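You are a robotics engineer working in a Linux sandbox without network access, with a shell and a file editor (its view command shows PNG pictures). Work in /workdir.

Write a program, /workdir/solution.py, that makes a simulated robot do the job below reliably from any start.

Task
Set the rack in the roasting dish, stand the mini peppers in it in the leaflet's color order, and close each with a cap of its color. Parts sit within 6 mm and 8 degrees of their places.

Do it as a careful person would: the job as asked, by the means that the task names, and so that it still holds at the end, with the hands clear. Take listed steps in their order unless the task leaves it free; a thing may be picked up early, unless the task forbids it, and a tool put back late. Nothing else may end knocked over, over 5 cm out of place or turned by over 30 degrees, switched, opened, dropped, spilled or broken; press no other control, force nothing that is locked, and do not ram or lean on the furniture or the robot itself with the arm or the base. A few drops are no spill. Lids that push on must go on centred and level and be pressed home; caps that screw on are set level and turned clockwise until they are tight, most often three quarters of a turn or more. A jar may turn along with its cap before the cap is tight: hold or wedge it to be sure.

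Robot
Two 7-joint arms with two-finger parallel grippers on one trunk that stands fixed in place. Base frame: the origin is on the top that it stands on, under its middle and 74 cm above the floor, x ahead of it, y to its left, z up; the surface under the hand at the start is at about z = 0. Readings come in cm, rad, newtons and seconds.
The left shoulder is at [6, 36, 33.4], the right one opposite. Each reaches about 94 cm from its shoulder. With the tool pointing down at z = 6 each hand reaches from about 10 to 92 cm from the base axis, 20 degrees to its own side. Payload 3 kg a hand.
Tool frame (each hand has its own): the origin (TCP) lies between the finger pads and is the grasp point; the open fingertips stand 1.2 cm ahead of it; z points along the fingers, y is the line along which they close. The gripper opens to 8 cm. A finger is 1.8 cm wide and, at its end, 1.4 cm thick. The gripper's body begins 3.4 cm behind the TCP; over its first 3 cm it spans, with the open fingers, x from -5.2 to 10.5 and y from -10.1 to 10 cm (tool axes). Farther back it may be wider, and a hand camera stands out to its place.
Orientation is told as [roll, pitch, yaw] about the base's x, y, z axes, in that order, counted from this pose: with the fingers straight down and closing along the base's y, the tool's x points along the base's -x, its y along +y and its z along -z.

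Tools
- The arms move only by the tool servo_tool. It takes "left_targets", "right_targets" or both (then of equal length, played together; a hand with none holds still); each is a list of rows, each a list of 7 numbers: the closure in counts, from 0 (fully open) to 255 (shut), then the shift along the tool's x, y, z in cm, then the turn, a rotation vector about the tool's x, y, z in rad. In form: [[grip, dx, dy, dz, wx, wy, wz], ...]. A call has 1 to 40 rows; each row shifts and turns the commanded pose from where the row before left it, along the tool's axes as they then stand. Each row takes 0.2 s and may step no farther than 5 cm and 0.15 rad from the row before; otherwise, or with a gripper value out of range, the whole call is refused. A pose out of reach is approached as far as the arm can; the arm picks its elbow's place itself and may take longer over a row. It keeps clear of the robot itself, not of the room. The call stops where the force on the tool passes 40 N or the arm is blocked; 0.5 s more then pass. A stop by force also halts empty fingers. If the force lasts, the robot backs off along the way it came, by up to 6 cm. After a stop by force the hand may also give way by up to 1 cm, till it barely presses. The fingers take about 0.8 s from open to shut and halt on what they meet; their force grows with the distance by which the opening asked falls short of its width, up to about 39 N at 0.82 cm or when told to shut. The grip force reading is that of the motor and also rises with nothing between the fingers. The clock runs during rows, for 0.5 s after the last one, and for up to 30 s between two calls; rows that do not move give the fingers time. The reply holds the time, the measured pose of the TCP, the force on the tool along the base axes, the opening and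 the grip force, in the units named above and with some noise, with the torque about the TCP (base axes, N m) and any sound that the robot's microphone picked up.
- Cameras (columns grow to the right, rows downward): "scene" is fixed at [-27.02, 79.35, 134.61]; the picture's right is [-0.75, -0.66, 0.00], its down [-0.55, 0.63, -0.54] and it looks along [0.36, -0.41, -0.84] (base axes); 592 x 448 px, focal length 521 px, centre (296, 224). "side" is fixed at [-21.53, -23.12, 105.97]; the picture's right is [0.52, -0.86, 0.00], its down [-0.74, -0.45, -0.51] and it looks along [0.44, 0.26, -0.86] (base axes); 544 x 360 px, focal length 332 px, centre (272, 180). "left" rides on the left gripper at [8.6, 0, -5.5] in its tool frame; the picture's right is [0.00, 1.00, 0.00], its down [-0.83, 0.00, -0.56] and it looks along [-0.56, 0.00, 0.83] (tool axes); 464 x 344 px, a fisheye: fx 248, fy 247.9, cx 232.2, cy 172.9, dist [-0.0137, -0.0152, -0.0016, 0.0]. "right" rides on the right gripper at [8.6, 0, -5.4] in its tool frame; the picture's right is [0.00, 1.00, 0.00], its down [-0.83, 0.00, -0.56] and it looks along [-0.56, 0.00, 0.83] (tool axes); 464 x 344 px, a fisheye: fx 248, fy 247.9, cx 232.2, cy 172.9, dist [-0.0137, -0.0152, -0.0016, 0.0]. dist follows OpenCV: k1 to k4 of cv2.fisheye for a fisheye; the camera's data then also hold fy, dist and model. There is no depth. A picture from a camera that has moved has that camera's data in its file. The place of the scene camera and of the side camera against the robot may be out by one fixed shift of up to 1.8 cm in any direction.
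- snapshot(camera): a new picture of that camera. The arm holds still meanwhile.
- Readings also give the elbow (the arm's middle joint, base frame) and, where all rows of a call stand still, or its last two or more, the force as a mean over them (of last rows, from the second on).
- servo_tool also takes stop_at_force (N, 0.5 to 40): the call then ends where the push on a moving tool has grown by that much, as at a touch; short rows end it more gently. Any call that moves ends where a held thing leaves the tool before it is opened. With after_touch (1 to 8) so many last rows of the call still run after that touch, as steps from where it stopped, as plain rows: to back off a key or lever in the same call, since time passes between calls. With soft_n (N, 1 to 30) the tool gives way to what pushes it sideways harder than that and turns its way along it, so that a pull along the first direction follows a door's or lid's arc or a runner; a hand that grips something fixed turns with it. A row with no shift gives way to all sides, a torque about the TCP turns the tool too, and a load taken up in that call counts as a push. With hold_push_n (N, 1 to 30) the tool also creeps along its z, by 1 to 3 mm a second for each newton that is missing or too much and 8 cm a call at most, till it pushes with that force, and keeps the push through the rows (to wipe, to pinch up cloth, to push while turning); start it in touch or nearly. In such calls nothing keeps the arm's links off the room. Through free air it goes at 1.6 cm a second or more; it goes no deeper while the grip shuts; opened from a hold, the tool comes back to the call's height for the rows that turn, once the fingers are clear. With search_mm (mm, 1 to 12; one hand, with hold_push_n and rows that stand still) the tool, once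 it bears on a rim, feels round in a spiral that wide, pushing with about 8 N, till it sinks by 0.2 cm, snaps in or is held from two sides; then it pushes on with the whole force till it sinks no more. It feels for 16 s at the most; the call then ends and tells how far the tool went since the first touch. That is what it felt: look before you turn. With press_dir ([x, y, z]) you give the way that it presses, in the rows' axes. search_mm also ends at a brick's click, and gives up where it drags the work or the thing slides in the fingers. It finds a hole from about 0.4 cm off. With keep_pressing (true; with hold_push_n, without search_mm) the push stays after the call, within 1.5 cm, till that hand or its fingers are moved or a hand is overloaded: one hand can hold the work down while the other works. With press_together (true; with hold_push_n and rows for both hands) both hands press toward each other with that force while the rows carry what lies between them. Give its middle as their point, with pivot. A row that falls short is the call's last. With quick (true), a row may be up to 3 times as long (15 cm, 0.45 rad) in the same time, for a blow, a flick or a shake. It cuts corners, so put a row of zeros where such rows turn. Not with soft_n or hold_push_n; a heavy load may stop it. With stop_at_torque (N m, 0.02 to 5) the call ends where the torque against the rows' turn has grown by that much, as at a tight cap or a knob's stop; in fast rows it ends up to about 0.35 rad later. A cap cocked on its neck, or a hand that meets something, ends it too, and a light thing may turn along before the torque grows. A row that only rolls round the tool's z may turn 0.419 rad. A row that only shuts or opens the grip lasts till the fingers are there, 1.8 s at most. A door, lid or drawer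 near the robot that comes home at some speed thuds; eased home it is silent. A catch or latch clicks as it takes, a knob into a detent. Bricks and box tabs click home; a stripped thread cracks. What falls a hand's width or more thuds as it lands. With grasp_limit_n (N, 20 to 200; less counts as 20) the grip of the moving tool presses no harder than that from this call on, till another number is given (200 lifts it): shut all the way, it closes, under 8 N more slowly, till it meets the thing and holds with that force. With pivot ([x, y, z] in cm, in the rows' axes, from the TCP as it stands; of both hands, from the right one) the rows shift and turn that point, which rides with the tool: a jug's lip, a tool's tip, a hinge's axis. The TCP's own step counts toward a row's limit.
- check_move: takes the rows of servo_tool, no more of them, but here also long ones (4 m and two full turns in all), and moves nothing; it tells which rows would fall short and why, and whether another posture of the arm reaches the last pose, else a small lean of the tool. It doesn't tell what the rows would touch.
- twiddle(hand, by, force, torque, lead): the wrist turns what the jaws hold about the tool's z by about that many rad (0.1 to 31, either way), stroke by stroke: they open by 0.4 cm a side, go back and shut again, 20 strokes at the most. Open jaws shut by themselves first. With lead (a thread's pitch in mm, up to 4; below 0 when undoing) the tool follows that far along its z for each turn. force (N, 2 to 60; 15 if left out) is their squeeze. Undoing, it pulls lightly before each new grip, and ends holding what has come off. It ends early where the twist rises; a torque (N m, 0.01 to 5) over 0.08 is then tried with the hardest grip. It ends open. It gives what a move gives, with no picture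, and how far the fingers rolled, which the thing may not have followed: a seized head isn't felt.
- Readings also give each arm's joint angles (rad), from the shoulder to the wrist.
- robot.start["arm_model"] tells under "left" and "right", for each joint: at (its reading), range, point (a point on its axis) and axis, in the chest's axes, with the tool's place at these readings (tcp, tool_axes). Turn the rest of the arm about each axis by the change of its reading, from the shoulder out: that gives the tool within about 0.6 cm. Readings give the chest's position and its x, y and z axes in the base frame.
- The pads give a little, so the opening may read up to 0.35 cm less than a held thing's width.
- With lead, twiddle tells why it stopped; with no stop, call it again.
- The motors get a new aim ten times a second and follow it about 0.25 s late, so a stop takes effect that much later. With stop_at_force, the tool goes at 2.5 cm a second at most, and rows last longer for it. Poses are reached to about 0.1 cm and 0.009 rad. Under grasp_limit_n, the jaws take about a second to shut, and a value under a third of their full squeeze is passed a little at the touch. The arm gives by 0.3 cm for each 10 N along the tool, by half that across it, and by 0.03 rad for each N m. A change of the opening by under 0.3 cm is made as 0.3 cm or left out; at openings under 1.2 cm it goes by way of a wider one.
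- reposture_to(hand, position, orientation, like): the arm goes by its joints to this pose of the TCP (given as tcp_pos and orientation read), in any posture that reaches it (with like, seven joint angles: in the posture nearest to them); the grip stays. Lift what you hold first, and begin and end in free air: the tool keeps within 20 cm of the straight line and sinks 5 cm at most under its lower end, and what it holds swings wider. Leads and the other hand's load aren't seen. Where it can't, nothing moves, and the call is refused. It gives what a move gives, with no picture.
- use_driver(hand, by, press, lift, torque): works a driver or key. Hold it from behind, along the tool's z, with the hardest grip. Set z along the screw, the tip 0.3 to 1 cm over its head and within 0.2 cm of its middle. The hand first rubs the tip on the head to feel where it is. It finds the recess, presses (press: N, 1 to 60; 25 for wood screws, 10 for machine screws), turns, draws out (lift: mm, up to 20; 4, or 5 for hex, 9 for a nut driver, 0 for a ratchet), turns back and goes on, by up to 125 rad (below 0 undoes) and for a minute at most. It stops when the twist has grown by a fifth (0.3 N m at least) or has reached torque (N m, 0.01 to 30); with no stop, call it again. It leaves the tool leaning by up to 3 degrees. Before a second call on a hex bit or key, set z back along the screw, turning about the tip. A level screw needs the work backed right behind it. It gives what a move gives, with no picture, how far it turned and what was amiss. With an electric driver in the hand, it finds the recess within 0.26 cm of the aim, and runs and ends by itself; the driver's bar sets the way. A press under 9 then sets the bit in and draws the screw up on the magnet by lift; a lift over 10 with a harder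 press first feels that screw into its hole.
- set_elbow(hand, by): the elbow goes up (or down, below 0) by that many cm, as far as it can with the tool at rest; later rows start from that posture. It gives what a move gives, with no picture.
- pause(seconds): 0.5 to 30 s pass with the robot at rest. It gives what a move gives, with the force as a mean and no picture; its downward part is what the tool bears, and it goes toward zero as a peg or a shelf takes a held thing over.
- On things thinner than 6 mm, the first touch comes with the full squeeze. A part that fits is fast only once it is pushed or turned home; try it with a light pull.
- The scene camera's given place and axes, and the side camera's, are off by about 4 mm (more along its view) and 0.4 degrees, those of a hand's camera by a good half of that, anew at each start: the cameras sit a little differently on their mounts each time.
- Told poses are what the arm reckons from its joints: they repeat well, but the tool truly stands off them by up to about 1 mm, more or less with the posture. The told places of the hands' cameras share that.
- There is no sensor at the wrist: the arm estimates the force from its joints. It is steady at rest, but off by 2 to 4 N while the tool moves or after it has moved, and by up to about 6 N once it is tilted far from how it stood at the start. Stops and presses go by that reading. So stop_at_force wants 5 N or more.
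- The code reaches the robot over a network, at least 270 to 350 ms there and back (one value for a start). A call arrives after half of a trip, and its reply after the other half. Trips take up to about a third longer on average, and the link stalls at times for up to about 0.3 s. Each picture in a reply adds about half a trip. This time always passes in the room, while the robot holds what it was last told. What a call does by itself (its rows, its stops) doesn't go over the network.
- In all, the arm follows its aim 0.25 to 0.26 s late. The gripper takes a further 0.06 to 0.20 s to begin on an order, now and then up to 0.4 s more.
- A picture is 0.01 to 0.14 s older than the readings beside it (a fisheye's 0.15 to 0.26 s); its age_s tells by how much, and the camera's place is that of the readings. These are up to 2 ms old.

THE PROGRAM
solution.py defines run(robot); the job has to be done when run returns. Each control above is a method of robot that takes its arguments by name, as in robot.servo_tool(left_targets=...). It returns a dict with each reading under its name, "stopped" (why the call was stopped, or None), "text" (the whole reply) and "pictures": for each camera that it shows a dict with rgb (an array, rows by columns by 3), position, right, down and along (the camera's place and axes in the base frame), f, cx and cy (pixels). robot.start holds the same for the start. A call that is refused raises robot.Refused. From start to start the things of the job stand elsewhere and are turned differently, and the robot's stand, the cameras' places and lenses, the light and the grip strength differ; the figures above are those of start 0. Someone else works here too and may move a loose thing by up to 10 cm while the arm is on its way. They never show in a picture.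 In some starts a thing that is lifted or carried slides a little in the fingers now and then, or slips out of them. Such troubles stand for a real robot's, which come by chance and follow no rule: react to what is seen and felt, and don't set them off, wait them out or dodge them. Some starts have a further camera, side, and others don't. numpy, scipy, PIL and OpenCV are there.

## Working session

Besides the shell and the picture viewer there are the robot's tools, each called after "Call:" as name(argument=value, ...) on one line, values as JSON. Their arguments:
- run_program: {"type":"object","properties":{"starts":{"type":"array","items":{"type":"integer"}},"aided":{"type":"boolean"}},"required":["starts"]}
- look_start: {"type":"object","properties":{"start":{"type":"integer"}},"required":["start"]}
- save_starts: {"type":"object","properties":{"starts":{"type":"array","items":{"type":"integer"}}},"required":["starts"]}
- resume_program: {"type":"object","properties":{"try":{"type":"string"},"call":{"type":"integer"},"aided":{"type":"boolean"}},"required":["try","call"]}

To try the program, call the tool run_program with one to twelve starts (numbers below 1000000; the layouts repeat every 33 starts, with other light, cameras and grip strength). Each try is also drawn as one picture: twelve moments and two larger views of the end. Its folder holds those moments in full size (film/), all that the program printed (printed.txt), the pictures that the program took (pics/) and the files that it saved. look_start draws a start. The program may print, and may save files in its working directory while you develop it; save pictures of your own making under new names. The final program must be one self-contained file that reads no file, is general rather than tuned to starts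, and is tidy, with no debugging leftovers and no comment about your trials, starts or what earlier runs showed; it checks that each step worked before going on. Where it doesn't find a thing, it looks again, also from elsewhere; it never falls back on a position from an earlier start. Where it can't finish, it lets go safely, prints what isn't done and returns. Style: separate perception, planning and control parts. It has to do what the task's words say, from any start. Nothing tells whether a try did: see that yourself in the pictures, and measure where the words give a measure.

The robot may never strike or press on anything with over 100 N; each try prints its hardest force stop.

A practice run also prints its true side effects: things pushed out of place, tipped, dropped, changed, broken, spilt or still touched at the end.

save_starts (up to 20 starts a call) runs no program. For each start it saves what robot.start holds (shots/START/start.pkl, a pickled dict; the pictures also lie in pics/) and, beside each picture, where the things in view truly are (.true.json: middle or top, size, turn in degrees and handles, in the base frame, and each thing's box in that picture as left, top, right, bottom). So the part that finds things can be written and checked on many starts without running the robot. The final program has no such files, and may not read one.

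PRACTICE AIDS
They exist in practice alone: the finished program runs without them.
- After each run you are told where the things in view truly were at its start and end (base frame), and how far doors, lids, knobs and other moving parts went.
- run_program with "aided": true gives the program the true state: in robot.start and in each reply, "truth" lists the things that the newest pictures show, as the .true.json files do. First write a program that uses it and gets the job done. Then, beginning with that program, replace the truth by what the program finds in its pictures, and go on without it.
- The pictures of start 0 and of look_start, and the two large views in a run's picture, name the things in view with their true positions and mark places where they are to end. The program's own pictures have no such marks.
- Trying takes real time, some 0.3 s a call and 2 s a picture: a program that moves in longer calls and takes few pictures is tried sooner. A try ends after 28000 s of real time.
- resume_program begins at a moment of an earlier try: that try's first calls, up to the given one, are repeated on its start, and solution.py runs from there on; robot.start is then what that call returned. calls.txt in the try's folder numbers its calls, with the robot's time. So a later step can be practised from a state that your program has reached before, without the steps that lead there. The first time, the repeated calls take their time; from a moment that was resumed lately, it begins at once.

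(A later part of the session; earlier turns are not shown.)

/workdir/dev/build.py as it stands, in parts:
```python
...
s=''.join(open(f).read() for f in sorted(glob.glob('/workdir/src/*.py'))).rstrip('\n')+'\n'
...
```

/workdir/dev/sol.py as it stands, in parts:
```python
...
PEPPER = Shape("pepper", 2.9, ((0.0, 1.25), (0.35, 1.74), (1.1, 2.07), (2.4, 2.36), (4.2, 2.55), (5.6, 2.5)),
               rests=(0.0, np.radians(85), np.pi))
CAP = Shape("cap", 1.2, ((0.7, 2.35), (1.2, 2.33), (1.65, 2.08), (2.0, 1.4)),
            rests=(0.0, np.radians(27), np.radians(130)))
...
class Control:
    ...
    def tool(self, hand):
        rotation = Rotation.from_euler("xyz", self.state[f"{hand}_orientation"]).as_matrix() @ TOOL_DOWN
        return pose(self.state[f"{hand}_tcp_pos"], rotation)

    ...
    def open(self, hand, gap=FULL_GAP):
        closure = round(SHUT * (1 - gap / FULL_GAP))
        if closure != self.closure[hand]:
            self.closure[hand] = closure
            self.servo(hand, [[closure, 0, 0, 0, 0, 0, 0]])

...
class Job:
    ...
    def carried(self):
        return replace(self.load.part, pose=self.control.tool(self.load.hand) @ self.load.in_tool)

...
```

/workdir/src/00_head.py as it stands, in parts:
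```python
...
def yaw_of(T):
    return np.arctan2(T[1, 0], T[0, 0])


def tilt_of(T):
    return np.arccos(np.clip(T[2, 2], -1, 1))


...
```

```bash
cd /workdir && cat src/60_transfer.py src/70_control.py
```

```text
# ----------------------------------------------------------------------------------------------
# Planning: grips, and where to take a part next
# ----------------------------------------------------------------------------------------------

HOVER = 9.0
LEVELS = (0.0, 1.0, 2.5, 4.5, 6.5, HOVER)
SPINS = pose(rotation=turn(UP, np.radians(np.arange(0, 360, 15))))
RELEASE_PLAY, EASY_COST = 1.2, 7.0


@dataclass
class Grips:
    """Ways to hold a part across one width: tool poses in the part's frame, and their costs."""
    tools: np.ndarray
    width: float
    costs: np.ndarray


def side_grips(heights, width, contact, lean=0.0):
    """Grips across the part's axis at every pitch. The pads touch it contact ahead of the TCP;
    lean moves that spot toward the lower corner of pitched pads."""
    pitch, height = grid(np.radians(np.arange(-180, 180, 10)), heights).T
    turned = turn((0, 1, 0), pitch) @ TOOL_DOWN
    spot = np.stack(np.broadcast_arrays(-lean * np.sin(pitch) * (np.cos(pitch) > 0), 0.0, contact), -1)
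    tools = pose(np.outer(height, UP) - (turned @ spot[..., None])[..., 0], turned)
    return Grips(tools, width, 0.5 * np.abs(height - heights[0]))


def knob_grips():
    grips = side_grips((4.0,), 2 * KNOB_RADIUS, 0.4)
    return Grips((SPINS[:, None] @ grips.tools).reshape(-1, 4, 4), grips.width, np.tile(grips.costs, len(SPINS)))


END_GRIP = Grips(pose((-0.2, 0, PEPPER_HEIGHT / 2), [[[0, 0, 1], [1, 0, 0], [0, 1, 0]], [[0, 0, 1], [-1, 0, 0], [0, -1, 0]]]),
                 PEPPER_HEIGHT, np.full(2, 1.0))
GRIPS = {RACK: [knob_grips()], PEPPER: [side_grips((4.3, 3.4), 4.9, 0.4), END_GRIP],
         CAP: [side_grips((1.05,), 4.6, 0.7, lean=0.9)]}


@dataclass
class Stop:
    """One end of a transfer: the tool's pose, the posture above it and the fingers' opening."""
    hand: str
    tool: np.ndarray
    hover: np.ndarray
    gap: float
    part_pose: np.ndarray
    cost: float


def spun(shape, T):
    """The poses that are as good as this one for a part of that shape."""
    if shape is RACK:
        return T @ SPINS[::len(SPINS) // 2]
    return (T if tilt_of(T) < 0.01 else axis_pose(T[:3, 3], T[:3, 2])) @ SPINS


def approaches(space, tools, gap, shunned):
    """For each tool pose: the cost of coming down onto it, and the posture to start from."""
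    costs, hovers = np.full(len(tools), np.inf), np.zeros((len(tools), 7))
    spheres = hand_balls(gap)
    keep = np.flatnonzero((tools[:, 2, 2] < -0.3) & (np.abs(tools[:, 2, 1]) < 0.35))
    room = np.full(len(keep), np.inf)
    for level in LEVELS:
        here = space.hand_room(raised(tools[keep], level), spheres)
        room = np.minimum(room, here + (0.5 if level == 0 else 0))
        keep, room = keep[here > 0.1], room[here > 0.1]
    index, q, strain = space.stances(tools[keep], rolls=24)
    total = (strain + 0.5 * travel(q, space.q) + 4.0 * np.maximum(1.0 - room[index], 0) ** 2
             + 3.0 * (1 + tools[keep[index], 2, 2]) + 4.0 * np.abs(tools[keep[index], 2, 1]))
    order = np.lexsort((total, index))
    best = order[np.arange(len(order)) - np.searchsorted(index[order], index[order]) < 3]
    index, q, total = keep[index[best]], q[best], total[best]
    if len(index) == 0:
        return costs, hovers
    above = raised(tools[index], HOVER)
    way_up = space.arm.follow(q, above)
    room = space.arm_room(way_up[:, 1::2]).min(1)
    reached = np.linalg.norm(space.arm.forward(way_up[:, -1])[0][:, :3, 3] - above[:, :3, 3], axis=1) < 0.2
    total += 2.0 * np.maximum(travel(way_up[:, -1], q) - 0.6, 0) + 0.25 * np.maximum(2.0 - room, 0) ** 2
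    for posture in shunned:
        total += 2.5 * (travel(way_up[:, -1], posture) < 0.3)
    good = np.flatnonzero(reached & (room > 0) & (space.arm.slack(way_up).min(1) > 0.1))
    for k in good[np.argsort(-total[good])]:
        costs[index[k]], hovers[index[k]] = total[k], way_up[k, -1]
    return costs, hovers


class Planner:
    """Plans transfers in a given world. The arm that isn't used is taken to be at rest."""

    def __init__(self, arms, postures, rests, shunned):
        self.arms, self.postures, self.rests, self.shunned = arms, postures, rests, shunned
        self.known_picks = {}

    def space(self, world, hand):
        return Space(self.arms, hand, {**self.rests, hand: self.postures[hand]}, world_solids(world))

    def stops(self, world, hand, poses, grips, gap):
        """For each grip: the best stop with the part at one of the poses, or None."""
        tools = poses[:, None] @ grips
        costs, hovers = approaches(self.space(world, hand), tools.reshape(-1, 4, 4), gap, self.shunned[hand])
        costs, hovers = costs.reshape(tools.shape[:2]), hovers.reshape(*tools.shape[:2], 7)
        return [Stop(hand, tools[i, j], hovers[i, j], gap, poses[i], costs[i, j]) if costs[i, j] < np.inf else None
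                for j, i in enumerate(costs.argmin(0))]

    def picks(self, world, hand, part, grips):
        key = (hand, part, id(grips))
        if key not in self.known_picks:
            poses = part.pose[None] if part.shape is RACK else spun(part.shape, part.pose)
            wide, narrow = (self.stops(world, hand, poses, grips.tools, min(grips.width + play, FULL_GAP))
                            for play in (2.4, 1.4))
            narrow = [stop and replace(stop, cost=stop.cost + 1.0) for stop in narrow]
            self.known_picks[key] = [cheapest(pair) for pair in zip(wide, narrow)]
        return self.known_picks[key]

    def places(self, world, hand, part, grips, width, goals):
        """For each grip: the best stop that leaves the part at one of the goals."""
        world = world.without(part)
        others = [solid for other in world.parts for solid in part_solids(other)]
        lowered = np.stack([placed(raised(goals, level), part_balls(part.shape)) for level in LEVELS])
        free = clearance(others, lowered).min(0) > -0.3
        if not free.any():
            return [None] * len(grips)
        return self.stops(world, hand, goals[free], grips, width + RELEASE_PLAY)

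    def transfer(self, world, part, goals, hands=HANDS):
        """The cheapest way to carry the part to one of the goals in one go: (pick, place, width)."""
        best, least = None, np.inf
        for hand in hands:
            reach = np.linalg.norm(np.vstack([part.centre, goals[0, :3, 3]]) - self.arms[hand].shoulder, axis=1)
            for grips in GRIPS[part.shape] if reach.max() < 94 else ():
                picks = self.picks(world, hand, part, grips)
                usable = [j for j, pick in enumerate(picks) if pick]
                places = self.places(world, hand, part, grips.tools[usable], grips.width, goals) if usable else ()
                for j, place in zip(usable, places):
                    cost = picks[j].cost + grips.costs[j] + place.cost if place else np.inf
                    if cost < least:
                        best, least = Transfer(part, picks[j], place, grips.width, cost), cost
        return best

    def way(self, world, part, goals, stages, limit):
        """The first transfer on a way to the goals with so many stops between, and its goals."""
        if stages == 0:
            transfer = self.transfer(world, part, goals)
            return (transfer, goals) if transfer and transfer.cost < limit else None
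        for between in set_down_poses(world, part, self.arms, goals[0, :3, 3], upright=stages == 1):
            transfer = self.transfer(world, part, between)
            if transfer and transfer.cost < limit:
                moved = replace(part, pose=come_to_rest(part, transfer.place.part_pose))
                later = replace(world, parts=world.without(part).parts + [moved])
                if self.way(later, moved, goals, stages - 1, limit):
                    return transfer, between
        return None


@dataclass
class Transfer:
    part: Part
    pick: Stop
    place: Stop
    width: float
    cost: float


def cheapest(stops):
    return min(filter(None, stops), key=lambda stop: stop.cost, default=None)


def come_to_rest(part, T):
    """Where a part that is let go at a pose ends: a slightly tilted one rights itself."""
    if tilt_of(T) > 1.2:
        return T
    return pose((*T[:2, 3], body_points(replace(part, pose=T))[:, 2].min()))


def free_spots(world, part, arms, toward, count=5):
    """Level, roomy spots (x, y, height) on or beside the boards, handy for a part bound for a point."""
    spots = grid(np.arange(16, 62, 2), np.arange(-56, 84, 2), [0])
    near, level = np.zeros(len(spots), bool), np.ones(len(spots), bool)
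    for half, board in world.boards:
        inside = within(board, np.array(half) - 3.0, spots)
        near |= within(board, np.array(half) + (4.0, 14.0), spots)
        level &= inside | ~within(board, np.array(half) + 4.5, spots)
        spots[inside, 2] = BOARD_TOP
    spots = spots[near & level]
    obstacles = world_solids(replace(world.without(part), boards=[]))[1:]
    room = clearance(obstacles, balls(spots + 2.5 * UP, 2.6)[:, None], limit=10.0)
    radius = np.array([np.linalg.norm(spots[:, :2] - arm.shoulder[:2], axis=1) for arm in arms.values()])
    cost = (0.03 * (np.linalg.norm(spots - part.centre, axis=1) + np.linalg.norm(spots - toward, axis=1))
            - 0.4 * room + 0.15 * np.maximum(34 - radius.min(0), 0))
    spots, chosen = spots[room > 2.5][np.argsort(cost[room > 2.5])], []
    while len(spots) and len(chosen) < count:
        chosen.append(spots[0])
        spots = spots[np.linalg.norm(spots - spots[0], axis=1) > 9.0]
    return chosen


def resting_at(part, spot, tilt, headings):
    """Poses of a part that just touches a spot with its axis so far tilted toward the headings."""
    T = pose(rotation=turn((0, 1, 0), tilt))
    lowest, centre = body_points(replace(part, pose=T))[:, 2].min(), replace(part, pose=T).centre
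    T[:3, 3] = -centre[0], 0, -lowest
    return pose(spot) @ headings @ T


def set_down_poses(world, part, arms, toward, upright):
    """Sets of poses, best first, at which a part could be put down to take it anew."""
    spots = free_spots(world, part, arms, toward)
    if upright:
        for tilt in (0.0, 0.25) if part.shape is PEPPER else (0.0, 0.45, 0.9):
            for spot in spots:
                yield np.concatenate([resting_at(part, spot, way * tilt, SPINS) for way in {1, -1 if tilt else 1}])
    elif part.shape is PEPPER:
        for spot in spots[:3]:
            for heading in SPINS[::4]:
                yield spun(PEPPER, resting_at(part, spot, PEPPER.rests[1], heading))


# ----------------------------------------------------------------------------------------------
# Control
# ----------------------------------------------------------------------------------------------

FULL_GAP, SHUT = 8.0, 255


class Control:
    """Moves the arms and the fingers, and checks that they went where they were sent."""

    def __init__(self, robot):
        self.robot = robot
        self.arms = {hand: Arm(robot.start, hand) for hand in HANDS}
        self.state = robot.start
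        self.closure = dict.fromkeys(HANDS, 0)

    def tool(self, hand):
        rotation = Rotation.from_euler("xyz", self.state[f"{hand}_orientation"]).as_matrix() @ TOOL_DOWN
        return pose(self.state[f"{hand}_tcp_pos"], rotation)

    def postures(self):
        return {hand: np.array(self.state[f"{hand}_joint angles"], float) for hand in HANDS}

    def gap(self, hand):
        return self.state[f"{hand}_finger_gap"]

    def picture(self, hand):
        return self.robot.snapshot(camera=hand)["pictures"][hand]

    def servo(self, hand, rows, **options):
        self.state = self.robot.servo_tool(**{f"{hand}_targets": [[float(v) for v in row] for row in rows]}, **options)
        return self.state["stopped"]

    def rows_to(self, hand, goal, step):
        now = self.tool(hand)
        shift = goal[:3, 3] - now[:3, 3]
        spin = Rotation.from_matrix(now[:3, :3].T @ goal[:3, :3]).as_rotvec()
        count = int(np.clip(np.ceil(max(np.linalg.norm(shift) / step, np.linalg.norm(spin) / 0.1)), 1, 38))
        frames = now[:3, :3] @ Rotation.from_rotvec(np.outer(np.arange(count) / count, spin)).as_matrix()
        return [[self.closure[hand], *(shift / count) @ frame, *spin / count] for frame in frames]

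    def slide(self, hand, goal):
        """Move the tool in a straight line through free air."""
        self.servo(hand, self.rows_to(hand, goal, 1.5))

    def lower(self, hand, goal, touch):
        """Move the tool down to the goal, stopping at a touch. Gives how far above it it ended."""
        self.servo(hand, self.rows_to(hand, goal, 0.4), stop_at_force=touch)
        return self.tool(hand)[2, 3] - goal[2, 3]

    def repose(self, hand, q):
        """Go to the posture by the joints. Returns False if the robot refuses that."""
        goal = self.arms[hand].forward(q)[0]
        orientation = Rotation.from_matrix(goal[:3, :3] @ TOOL_DOWN).as_euler("xyz")
        try:
            self.state = self.robot.reposture_to(hand=hand, position=goal[:3, 3].tolist(),
                                                 orientation=orientation.tolist(), like=q.tolist())
        except self.robot.Refused:
            return False
        return True

    def open(self, hand, gap=FULL_GAP):
        closure = round(SHUT * (1 - gap / FULL_GAP))
        if closure != self.closure[hand]:
            self.closure[hand] = closure
            self.servo(hand, [[closure, 0, 0, 0, 0, 0, 0]])

    def close(self, hand, force):
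        self.closure[hand] = SHUT
        self.servo(hand, [[SHUT, 0, 0, 0, 0, 0, 0]], grasp_limit_n=force)
        return self.gap(hand)
```

```bash
cd /workdir && cat src/80_job.py; cat dev/logwrap.py dev/build.py dev/data.py dev/showlog.py
```

```text
# ----------------------------------------------------------------------------------------------
# The job
# ----------------------------------------------------------------------------------------------

OVERVIEWS = ((36, -28), (38, 18), (38, 62))
SEARCH_SPOTS = ((22, -8), (24, -40), (52, -38), (50, -10), (20, 20), (24, 60), (54, 56), (46, 76), (40, 36))
TOUCH, MAX_FAILURES = 8.0, 40
SQUEEZE = {RACK: 40, PEPPER: 20, CAP: 20}


@dataclass
class Load:
    """A part in a hand, with its pose in the tool's frame."""
    hand: str
    part: Part
    in_tool: np.ndarray
    width: float


class Job:
    """Looks, plans and moves in turn, always going on from what the pictures last showed."""

    def __init__(self, robot):
        self.control, self.world = Control(robot), World()
        self.arms = self.control.arms
        self.mounts = {hand: np.eye(4) for hand in HANDS}
        self.shunned = {hand: [] for hand in HANDS}
        self.rests, self.recent, self.load = {}, [], None
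        self.rng = np.random.default_rng(0)

    # Moving about ------------------------------------------------------------------------------

    def holds(self, hand):
        return self.load is not None and self.load.hand == hand

    def carried(self):
        return replace(self.load.part, pose=self.control.tool(self.load.hand) @ self.load.in_tool)

    def space(self, hand):
        solids = world_solids(self.world)
        if self.load and not self.holds(hand):
            solids += part_solids(self.carried())
        return Space(self.arms, hand, self.control.postures(), solids)

    def spheres(self, hand):
        spheres = hand_balls(self.control.gap(hand))
        if self.holds(hand):
            return np.vstack([spheres, placed(self.load.in_tool, part_balls(self.load.part.shape))])
        return spheres

    def planner(self):
        return Planner(self.arms, self.control.postures(), self.rests, self.shunned)

    def go(self, hand, goal):
        """Take the arm to a posture along a free path."""
        barred = []
        level = 0.35 if self.holds(hand) and self.load.part.shape is RACK else None
        for _ in range(5):
            space = self.space(hand)
            if travel(space.q, goal) < 0.05:
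                return
            path = space.route(goal, self.spheres(hand), self.rng, barred, level)
            if path is None:
                break
            for q in path:
                before = self.control.postures()[hand]
                if not self.control.repose(hand, q):
                    barred.append((before, q))
                    break
                self.check_load()
                if travel(self.control.postures()[hand], q) > 0.3:
                    break
            else:
                return
        self.shunned[hand].append(goal)
        raise StepFailed(f"the {hand} arm found no free way")

    def make_room_for(self, hand):
        other = HANDS[1 - HANDS.index(hand)]
        if other in self.rests and not self.holds(other):
            self.go(other, self.rests[other])

    def check_load(self):
        if self.load and self.control.gap(self.load.hand) < 0.5 * self.load.width:
            load, self.load = self.load, None
            self.control.open(load.hand)
            raise StepFailed(f"the {load.part} slipped out of the fingers")

    # Looking -----------------------------------------------------------------------------------

    def picture(self, hand):
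        control = self.control
        return View(control.picture(hand), hand, control.tool(hand), control.gap(hand), self.mounts[hand])

    def look(self, hand):
        """Take a picture from where the hand is, and update the world by it."""
        view = self.picture(hand)
        if self.holds(hand):
            seen = find_in_hand(self.world, view, self.carried())
            self.load.part.score = seen.score
            if seen.score > 0.5:
                self.load.in_tool = np.linalg.inv(view.tool) @ seen.pose
        if self.load:
            mark_carried(view, self.carried())
        update_furnishings(self.world, view)
        update_parts(self.world, view, self.recent)
        self.recent = self.recent[-3:] + [view]
        return view

    def aim(self, hands, target, distance, **options):
        """Bring the camera of the first of the hands that can to bear on a point; gives that hand."""
        for hand in hands:
            if self.holds(hand):
                continue
            self.make_room_for(hand)
            for q in self.space(hand).lookouts(np.array(target, float), distance, self.spheres(hand), **options):
                with suppress(StepFailed):
                    self.go(hand, q)
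                    return hand
        return None

    def nearest_hands(self, point):
        return sorted(HANDS, key=lambda hand: abs(np.linalg.norm(self.arms[hand].shoulder[:2] - point[:2]) - 30))

    def look_at(self, target, distance, hands=None, **options):
        hand = self.aim(hands or self.nearest_hands(np.array(target)), target, distance, **options)
        return hand and self.look(hand)

    # Getting to know the table -----------------------------------------------------------------

    def survey(self):
        views = self.find_furnishings()
        self.rests = {hand: self.space(hand).rest(self.world.corner) for hand in HANDS}
        for hand in HANDS:
            views += self.calibrate(hand)
        self.read_leaflet()
        for view in views:
            view.frame = view.told @ self.mounts[view.hand]
            update_parts(self.world, view, self.recent)
            self.recent = self.recent[-3:] + [view]
        for _, board in self.world.boards:
            for heading in (-0.7, 0.7):
                self.look_at(board[:3, 3], 32, slant=0.35, heading=heading)

    def find_furnishings(self):
        world, views = self.world, []
        for count, spot in enumerate(OVERVIEWS + SEARCH_SPOTS, 1):
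            hand = self.aim(["left" if spot[1] > 0 else "right"], (*spot, 0), 42, slant=0.2, heading=0.0)
            views += [self.picture(hand)] if hand else []
            if count >= len(OVERVIEWS):
                find_furnishings(world, views)
                found = all(T is not None for T in (world.rack, world.dish, world.leaflet))
                if found and (len(world.boards) == len(BOARD_HALVES) or count > 6):
                    return views
        raise StepFailed("the dish, the rack or the leaflet is not to be seen")

    def calibrate(self, hand):
        """Find how the hand's camera sits, from pictures of the dish with the hand turned."""
        for _ in range(3):
            views = [self.picture(hand) for heading in (0.0, -1.0, 1.0)
                     if self.aim([hand], self.world.dish[:3, 3], 30, slant=0.1, heading=heading)]
            self.world.dish = track(DISH_EDGES, views[-1], self.world.dish)
            mount, (dish,) = calibrate(views, [(DISH_EDGES, self.world.dish)])
            if len(views) > 1 and min(support(DISH_EDGES, [view], dish) for view in views) > GOOD_SUPPORT:
                self.mounts[hand], self.world.dish = mount, dish
                return views
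        return []

    def read_leaflet(self):
        for across, distance in ((-12, 24), (-12, 18), (0, 32), (10, 24)):
            hand = self.aim(HANDS[::-1], apply(self.world.leaflet, [on_sheet(across, 7.0)])[0], distance,
                            slant=0.6, heading=yaw_of(self.world.leaflet))
            self.world.order = hand and read_order(self.picture(hand), self.world.leaflet)
            if self.world.order:
                return
        raise StepFailed("the leaflet's colour order can't be read")

    def search(self, shape):
        """Look round the table until there is a part for every open hole."""
        heading = self.rng.uniform(-0.8, 0.8)
        for spot in (self.world.dish[:2, 3], *OVERVIEWS, *SEARCH_SPOTS):
            self.look_at((*spot, 0), 34, slant=0.15, heading=heading)
            if len(self.world.loose(shape)) >= len(self.world.open_holes(shape)):
                return

    def make_sure_of(self, part):
        """Look at a part from close by, from the side on which it hasn't been seen."""
        self.look_at(part.centre, 22, slant=0.45, away_from=part.views[-1].eye if part.views else None)

    # Carrying ----------------------------------------------------------------------------------

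    def is_above(self, stop):
        return (travel(self.control.postures()[stop.hand], stop.hover) < 0.35
                and np.linalg.norm((self.control.tool(stop.hand) - raised(stop.tool, HOVER))[:3, 3]) < 2.5)

    def take(self, transfer, plan_again):
        """Go over the part, look, and pick it up. plan_again() allows for what the look showed."""
        for _ in range(4):
            hand = transfer.pick.hand
            self.make_room_for(hand)
            self.go(hand, transfer.pick.hover)
            self.control.open(hand, transfer.pick.gap)
            view = self.look(hand)
            transfer = plan_again(hand, view)
            if self.is_above(transfer.pick):
                break
        else:
            raise StepFailed(f"no steady way to take the {transfer.part} was found")
        pick, part, control = transfer.pick, transfer.part, self.control
        control.open(hand, pick.gap)
        control.slide(hand, raised(pick.tool, HOVER - 3))
        if control.lower(hand, pick.tool, TOUCH) > 0.35:
            self.give_up(pick, f"a finger touched something on its way to the {part}")
        gap = control.close(hand, SQUEEZE[part.shape])
        if not -0.7 < gap - transfer.width < 0.5:
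            self.give_up(pick, f"the fingers closed to {gap:.1f} cm on the {part}")
        in_tool = np.linalg.inv(control.tool(hand)) @ part.pose
        in_tool[1, 3] -= (in_tool[:3, 3] + part.shape.middle * in_tool[:3, 2])[1]
        self.load, self.recent = Load(hand, part, in_tool, gap), []
        self.world = self.world.without(part)
        control.slide(hand, raised(control.tool(hand), HOVER))
        self.check_load()

    def give_up(self, stop, reason):
        self.control.open(stop.hand, stop.gap)
        self.control.slide(stop.hand, raised(self.control.tool(stop.hand), HOVER))
        self.shunned[stop.hand].append(stop.hover)
        self.recent = []
        self.look(stop.hand)
        raise StepFailed(reason)

    def plan_place(self, goals):
        load = self.load
        grip = np.linalg.inv(load.in_tool)
        if load.part.shape is not RACK:
            grip = pose(rotation=turn(UP, np.pi / 2 - np.arctan2(grip[1, 1], grip[0, 1]))) @ grip
        return self.planner().places(self.world, load.hand, load.part, grip[None], load.width, goals)[0]

    def put(self, goals):
        """Carry the load over one of goals(), look, set it down and let go."""
        hand, control, looked = self.load.hand, self.control, False
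        for _ in range(7):
            place = self.plan_place(goals())
            if place is None:
                break
            if not (looked and self.is_above(place)):
                self.make_room_for(hand)
                self.go(hand, place.hover)
                self.look(hand)
                if self.load.part.shape is RACK:
                    self.look_at(self.world.dish[:3, 3], 34, slant=0.8)
                looked = True
                continue
            shape = self.load.part.shape
            end = raised(place.tool, 0.3 if shape is CAP and place.part_pose[2, 3] > DISH_RIM else -0.05)
            control.slide(hand, raised(end, HOVER - 2))
            short = control.lower(hand, end, TOUCH)
            self.check_load()
            if short < 0.4:
                return self.release(place.gap)
            control.slide(hand, raised(place.tool, HOVER))
            self.check_load()
            self.shunned[hand].append(place.hover)
            looked = False
        raise StepFailed(f"the {self.load.part} could not be set down there")

    def release(self, gap):
        hand, part = self.load.hand, self.carried()
        self.control.open(hand, gap)
        self.load, self.recent = None, []
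        if part.shape is RACK:
            self.world.rack = flat_pose(*part.pose[:2, 3], yaw_of(part.pose), DISH_FLOOR * (part.pose[2, 3] > 0.15))
        else:
            self.world.parts.append(replace(part, views=[], score=0.8))
        self.control.slide(hand, raised(self.control.tool(hand), HOVER))
        self.look(hand)

    def put_aside(self):
        """Set the load down on a free spot."""
        part = self.carried()
        for upright in (True, False):
            for goals in set_down_poses(self.world, part, self.arms, part.centre, upright):
                if self.plan_place(goals):
                    return self.put(lambda: goals)
        raise StepFailed(f"there is no free spot for the {part}")

    # The steps ---------------------------------------------------------------------------------

    def set_rack(self):
        def goals():
            return spun(RACK, raised(self.world.dish, DISH_FLOOR))

        def plan(*_):
            transfer = self.planner().transfer(self.world, Part(RACK, "steel", self.world.rack), goals())
            if transfer is None:
                raise StepFailed("the rack can't be reached")
            return transfer

        self.take(plan(), plan)
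        self.look(self.load.hand)
        self.put(goals)

    def choose(self, shape):
        """The next transfer for a part of that shape: (transfer, its goals, its hole or None)."""
        world, planner = self.world, self.planner()
        holes = sorted(world.open_holes(shape), key=lambda hole: min(
            np.linalg.norm(world.seat(PEPPER, hole)[:2, 3] - arm.shoulder[:2]) for arm in self.arms.values()))
        pairs = [(part, hole) for hole in holes for part in world.loose(shape) if part.colour == world.order[hole]]
        for stages, limit in ((0, EASY_COST), (1, EASY_COST), (0, 2 * EASY_COST), (1, 2 * EASY_COST), (2, 2 * EASY_COST),
                              (0, np.inf), (1, np.inf), (2, np.inf)):
            for part, hole in pairs:
                way = planner.way(world, part, spun(shape, world.seat(shape, hole)), stages, limit)
                if way:
                    return (*way, None if stages else hole)
        raise StepFailed(f"no {shape.name} can be brought to its place")

    def set_part(self, shape):
        if len(self.world.loose(shape)) < len(self.world.open_holes(shape)):
            self.search(shape)
        transfer, between, hole = self.choose(shape)
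        part = transfer.part

        def goals():
            if hole is None:
                return between
            if shape is CAP and not self.world.seated(PEPPER, hole):
                raise StepFailed("the pepper for this cap is not in its place")
            return spun(shape, self.world.seat(shape, hole))

        def plan_again(hand, view):
            if part in self.world.parts and len(part.views) < 2:
                self.make_sure_of(part)
            if part not in self.world.parts or view not in part.views:
                raise StepFailed(f"the {part} is not where it was")
            again = self.planner().transfer(self.world, part, goals(), [hand])
            if again is None:
                raise StepFailed(f"the {part} can't be taken as it lies")
            return again

        self.take(transfer, plan_again)
        self.put(goals)

    def inspect(self):
        for heading in (-0.6, 0.6):
            self.look_at(self.world.dish[:3, 3] + 4 * UP, 27, slant=0.3, heading=heading)

    def undone(self):
        world = self.world
        if world.order is None or not world.rack_seated():
            return ["the rack is not in the dish"]
        return [f"a {world.order[hole]} {shape.name} is not in its place"
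                for shape in (PEPPER, CAP) for hole in world.open_holes(shape)]

    def step(self):
        if self.load:
            self.put_aside()
        elif not self.world.rack_seated():
            self.set_rack()
        else:
            self.set_part(PEPPER if self.world.open_holes(PEPPER) else CAP)
        if not self.undone():
            self.inspect()

    def work(self):
        self.survey()
        failures = 0
        while self.undone() and failures < MAX_FAILURES:
            try:
                self.step()
            except StepFailed as reason:
                print(f"Trying again: {reason}.")
                failures += 1

    def stand_back(self):
        for hand in self.rests:
            with suppress(StepFailed):
                self.go(hand, self.rests[hand])


def run(robot):
    job = Job(robot)
    try:
        job.work()
    except StepFailed as reason:
        print(f"Giving up: {reason}.")
    job.stand_back()
    print("Not done: " + "; ".join(job.undone()) + "." if job.undone() else "The job is done.")
import pickle as _pk, time as _tm
_run = run
class _Logged:
    def __init__(s, r):
        s._r = r; s.start = r.start; s.Refused = r.Refused; s.log = []; s.state = r.start; s.n = 0
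    def __getattr__(s, name):
        def call(**kw):
            s.n += 1
            try: rep = getattr(s._r, name)(**kw)
            except s.Refused as e:
                print('#%d REFUSED' % s.n, name, kw.get('hand'), np.round(kw.get('position', 0), 1), np.round(kw.get('like', 0), 2), e); raise
            if 'left_tcp_pos' in rep: s.state = rep
            if rep.get('stopped'): print('#%d STOP' % s.n, name, rep['stopped'][:150])
            extra = [l for l in rep['text'].split('\n') if not l.startswith(('left', 'right', 'chest', 't:', 'head', 'taken', 'stopped'))]
            if extra: print('#%d TEXT' % s.n, extra)
            if name == 'snapshot':
                rep['state'] = {k: v for k, v in s.state.items() if k not in ('pictures', 'truth', 'text', 'arm_model')}
                s.log.append(('#%d' % s.n, kw['camera'], rep))
            return rep
        return call
def run(robot):
    global LOG
    LOG = _Logged(robot); t = _tm.process_time()
    try: _run(LOG)
    finally:
        _pk.dump(dict(start=robot.start, log=LOG.log), open('log.pkl', 'wb')); print('cpu %.0f' % (_tm.process_time() - t), 'pics', len(LOG.log))
import sys,glob
s=''.join(open(f).read() for f in sorted(glob.glob('/workdir/src/*.py'))).rstrip('\n')+'\n'
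open('/workdir/dev/sol.py','w').write(s)
if len(sys.argv)>1:
    for f in sys.argv[1:]:
        if f!='final': s+='\n\n'+open(f'/workdir/dev/{f}.py').read()
    open('/workdir/solution.py','w').write(s)
import sys,pickle,glob,json,numpy as np,cv2
sys.path.insert(0,'/workdir/dev')
from mont import mont
RUNS=['007_start4','007_start17']+['008_start%d'%i for i in (0,1,9,12,19,23,28,31)]
def load(run):
    D=pickle.load(open(f'/workdir/runs/{run}/log.pkl','rb'))
    return D['start'],[dict(tag=t,hand=c,pic=r['pictures'][c],truth=r.get('truth'),state=r.get('state')) for t,c,r in D['log']]
def truth(run):
    i=int(run.split('start')[1])%33;th={}
    for f in glob.glob(f'/workdir/shots/{i}/pics/*.true.json'):
        for t in json.load(open(f))['things']: th[(t['name'],tuple(t['centre']))]=t
    return list(th.values())
def bgr(p): return np.ascontiguousarray(p['rgb'][:,:,::-1])
import sol as S
def tool_of(st,h):
    return S.pose(st[h+'_tcp_pos'],S.Rotation.from_euler('xyz',st[h+'_orientation']).as_matrix()@S.TOOL_DOWN)
def views(run,mounts=None):
    s,L=load(run);V=[]
    for l in L:
        h=l['hand'];v=S.View(l['pic'],h,tool_of(l['state'],h),l['state'][h+'_finger_gap'],np.eye(4) if mounts is None else mounts[h])
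        v.bgr=bgr(l['pic']);v.truth=l['truth'];v.tool=tool_of(l['state'],h);v.tag=l['tag'];V.append(v)
    return V
def tpose(run,name,z=0):
    t=[t for t in truth(run) if name in t['name']][0];return S.flat_pose(*t['centre'][:2],np.radians(t['yaw']),z)
def bright(im): return cv2.convertScaleAbs(im,alpha=min(2.2,235/np.percentile(im,98)))
def dots(im,uv,col,sc=1,r=1):
    for p in uv.reshape(-1,2):
        if np.isfinite(p).all() and abs(p).max()<3000: cv2.circle(im,tuple((((p+0.5)*sc-0.5)*16).astype(int)),int(r*16),col,-1,cv2.LINE_AA,4)
import sys,pickle,cv2;sys.path.insert(0,'dev')
from mont import mont
L=pickle.load(open(sys.argv[1]+'/log.pkl','rb'))['log']
sel=[int(a) for a in sys.argv[4:]] or range(len(L))
mont([L[i][2]['pictures'][L[i][1]]['rgb'][:,:,::-1].copy() for i in sel],int(sys.argv[2]),'view/a.png',float(sys.argv[3]),[f'{i} {L[i][0]}' for i in sel])
print([(i,l[0]) for i,l in enumerate(L)])
```

```bash
cd /workdir && cat > dev/logwrap.py <<'EOF'
import pickle as _pk, time as _tm, traceback as _tb, builtins as _bi
_run = run
_OUT = []
def _t(*a):
    _OUT.append('#%d t%.0f c%.0f ' % (LOG.n, LOG.state['t'], _tm.process_time() - _T0) + ' '.join(str(x) for x in a))
def print(*a):
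    _t('PRINT', *a); _bi.print('#%d' % LOG.n, *a)
def _r(x, n=1): return np.round(np.asarray(x, float), n).tolist()
def _p(p): return '%s c%s tilt%.0f s%.2f v%d' % (p, _r(p.centre, 2), np.degrees(tilt_of(p.pose)), p.score, len(p.views))
def _stop(s): return '%s tcp%s z%s cost%.1f' % (s.hand, _r(s.tool[:3, 3]), _r(s.tool[:3, 2], 2), s.cost)
class _Logged:
    def __init__(s, r):
        s._r = r; s.start = r.start; s.Refused = r.Refused; s.log = []; s.state = r.start; s.n = 0; s.worlds = {}
    def __getattr__(s, name):
        def call(**kw):
            s.n += 1
            try: rep = getattr(s._r, name)(**kw)
            except s.Refused as e:
                _t('REFUSED', name, kw.get('hand'), _r(kw.get('position', 0)), _r(kw.get('like', 0), 2), e); raise
            if 'left_tcp_pos' in rep: s.state = rep
            h = kw.get('hand') or kw.get('camera') or ('left' if 'left_targets' in kw else 'right')
            if name != 'snapshot':
                _t('  ', name[:5], h, _r(rep[h + '_tcp_pos'], 2), 'gap', rep[h + '_finger_gap'], 'F', _r(rep[h + '_ft_force']),
                   {k: v for k, v in kw.items() if k not in ('left_targets', 'right_targets', 'hand', 'position', 'orientation', 'like')} or '',
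                   'STOP ' + rep['stopped'][:150] if rep.get('stopped') else '')
            extra = [l for l in rep['text'].split('\n') if not l.startswith(('left', 'right', 'chest', 't:', 'head', 'taken', 'stopped'))]
            if extra: _t('TEXT', extra)
            if name == 'snapshot':
                rep['state'] = {k: v for k, v in s.state.items() if k not in ('pictures', 'truth', 'text', 'arm_model')}
                s.log.append(('#%d' % s.n, kw['camera'], rep))
            return rep
        return call
def _wrap(cls, name, before=None, after=None):
    f = getattr(cls, name)
    def g(self, *a, **k):
        if before: _t(name, before(self, *a, **k))
        out = f(self, *a, **k)
        if after:
            m = after(self, out, *a, **k)
            if m is not None: _t(name, '->', m)
        return out
    setattr(cls, name, g)
def _dump(job):
    w = job.world
    return dict(corner=w.corner, leaflet=w.leaflet, order=w.order, dish=w.dish, rack=w.rack, boards=list(w.boards), mounts=dict(job.mounts),
                parts=[(p.shape.name, p.colour, p.pose, p.score, len(p.views)) for p in w.parts],
                load=job.load and (job.load.part.shape.name, job.load.part.colour, job.carried().pose, job.load.part.score))
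def _after_look(job, view, *a, **k):
    LOG.worlds[len(LOG.log) - 1] = _dump(job); w = job.world
    m = 'pic%d %dP %dC dish%s' % (len(LOG.log) - 1, sum(p.shape is PEPPER for p in w.parts), sum(p.shape is CAP for p in w.parts), _r([*w.dish[:2, 3], np.degrees(yaw_of(w.dish))], 2))
    if w.rack is not None: m += ' rack%s' % _r([*w.rack[:3, 3], np.degrees(yaw_of(w.rack))], 2)
    if job.load: m += ' LOAD ' + _p(job.carried()) + ' intool%s' % _r(job.load.in_tool[:3, 3], 2)
    return m
_wrap(Job, 'look', after=_after_look)
_wrap(Job, 'survey', after=lambda j, o: '\n   '.join([str(j.world.order)] + [_p(p) for p in j.world.parts]))
_wrap(Job, 'take', before=lambda j, t, *a: _p(t.part) + ' | ' + _stop(t.pick) + ' | ' + _stop(t.place))
_wrap(Job, 'release', before=lambda j, *a: _p(j.carried()))
_wrap(Job, 'plan_place', after=lambda j, o, *a: _stop(o) if o else 'None')
_wrap(Job, 'search', before=lambda j, *a: '')
_wrap(Job, 'choose', before=lambda j, *a: '', after=lambda j, o, *a: 'hole %s' % (o[-1],))
_wrap(Job, 'stand_back', before=lambda j: '\n   '.join([''] + [_p(p) for p in j.world.parts]))
def run(robot):
    global LOG, _T0
    LOG = _Logged(robot); _T0 = _tm.process_time()
    try: _run(LOG)
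    except Exception: print(_tb.format_exc()[-1200:])
    finally:
        _pk.dump(dict(start=robot.start, log=LOG.log, worlds=LOG.worlds), open('log.pkl', 'wb')); open('trace.txt', 'w').write('\n'.join(_OUT) + '\n')
        _bi.print('cpu %.0f' % (_tm.process_time() - _T0), 'pics', len(LOG.log), 't', LOG.state['t'])
EOF
python3 dev/build.py logwrap && python3 -c "import solution" && df -h /workdir | tail -1; du -sh runs; ls runs | tail -3
```

```text
/dev/vda        252G  1.9G   80G   3% /
233M	runs
008_start28
008_start31
008_start9
```

Call:
run_program(starts=[0])

```text
start 0: the program ran to its end; ended at 2112 s after 1013 calls; force stops 1, the hardest at 42 N; side effects: none; picture: runs/009_start0/film.png
truly, at the start (base frame, cm): cream roasting dish middle [31.3, 18.9, 1.7], turned -91.0 degrees; steel pepper rack middle [27.3, 58.1, 2.5], turned -85.0 degrees; red mini pepper middle [24.8, -18.7, 3.8], turned -89.0 degrees; red pepper cap middle [53.9, 53.3, 2.9], turned 147.0 degrees; yellow mini pepper middle [34.7, -10.2, 3.8], turned 155.0 degrees; yellow pepper cap middle [44.0, 46.9, 2.9], turned -50.0 degrees; green mini pepper middle [37.3, -34.4, 3.8], turned 124.0 degrees; green pepper cap middle [43.7, 72.6, 2.9], turned -56.0 degrees; orange mini pepper middle [22.3, -12.1, 3.8], turned 2.0 degrees; orange pepper cap middle [55.5, 60.7, 2.9], turned -96.0 degrees; orange mini pepper middle [33.4, -18.6, 3.8], turned 11.0 degrees; orange pepper cap middle [57.8, 45.7, 2.1], turned 12.0 degrees; green mini pepper middle [15.2, -26.5, 2.8], turned 71.0 degrees; green pepper cap middle [44.0, 54.6, 2.9], turned 110.0 degrees; yellow mini pepper middle [20.7, -39.0, 3.8], turned -52.0 degrees; yellow pepper cap middle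 [55.5, 70.0, 2.9], turned 175.0 degrees
truly, at the end (base frame, cm): cream roasting dish middle [31.3, 18.9, 1.7], turned -91.0 degrees; steel pepper rack middle [31.2, 18.7, 2.9], turned -90.0 degrees; red mini pepper middle [35.5, 30.8, 3.2], turned -98.0 degrees; red pepper cap middle [53.9, 53.3, 2.9], turned 147.0 degrees; yellow mini pepper middle [35.4, 22.6, 3.2], turned 147.0 degrees; yellow pepper cap middle [44.0, 46.9, 2.9], turned -50.0 degrees; green mini pepper middle [26.8, 22.9, 3.2], turned 135.0 degrees; green pepper cap middle [43.7, 72.6, 2.9], turned -56.0 degrees; orange mini pepper middle [27.1, 30.4, 3.2], turned 137.0 degrees; orange pepper cap middle [55.5, 60.7, 2.9], turned -96.0 degrees; orange mini pepper middle [35.5, 6.9, 3.2], turned 66.0 degrees; orange pepper cap middle [57.8, 45.7, 2.1], turned 12.0 degrees; green mini pepper middle [35.4, 14.8, 3.2], turned 45.0 degrees; green pepper cap middle [44.0, 54.6, 2.9], turned 110.0 degrees; yellow mini pepper middle [26.8, 14.9, 3.2], turned -76.0 degrees; yellow pepper cap middle [55.5, 70.0, 2.9], turned 175.0 degrees
#80 Trying again: a finger touched something on its way to the green pepper.
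#129 Trying again: the yellow pepper is not where it was.
#168 Trying again: the left arm found no free way.
#207 Trying again: the orange pepper is not where it was.
#257 Trying again: a finger touched something on its way to the green pepper.
#263 Trying again: a finger touched something on its way to the green pepper.
#271 Trying again: a finger touched something on its way to the green pepper.
#280 Trying again: the left arm found no free way.
#286 Trying again: a finger touched something on its way to the green pepper.
#292 Trying again: a finger touched something on its way to the green pepper.
#300 Trying again: a finger touched something on its way to the green pepper.
#308 Trying again: a finger touched something on its way to the green pepper.
#328 Trying again: the orange pepper is not where it was.
#370 Trying again: the orange pepper is not where it was.
#417 Trying again: no pepper can be brought to its place.
#450 Trying again: the red pepper can't be taken as it lies.
#457 Trying again: the orange pepper is not where it was.
#491 Trying again: the red pepper can't be taken as it lies.
#524 Trying again: the red pepper is not where it was.
#555 Trying again: no pepper can be brought to its place.
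#601 Trying again: the red pepper could not be set down there.
#606 Trying again: the red pepper slipped out of the fingers.
#629 Trying again: the left arm found no free way.
#667 Trying again: the orange pepper is not where it was.
#699 Trying again: no pepper can be brought to its place.
#733 Trying again: the red pepper is not where it was.
#764 Trying again: no pepper can be brought to its place.
#794 Trying again: no pepper can be brought to its place.
#825 Trying again: no pepper can be brought to its place.
#855 Trying again: no pepper can be brought to its place.
#893 Trying again: the red pepper slipped out of the fingers.
#949 Trying again: the orange pepper is not where it was.
#963 Trying again: the orange pepper is not where it was.
#1011 Trying again: the rack can't be reached.
#1011 Trying again: the rack can't be reached.
#1011 Trying again: the rack can't be reached.
#1011 Trying again: the rack can't be reached.
#1011 Trying again: the rack can't be reached.
#1011 Trying again: the rack can't be reached.
#1011 Trying again: the rack can't be reached.
#1013 Not done: the rack is not in the dish.
cpu 382 pics 343 t 2111.4
```

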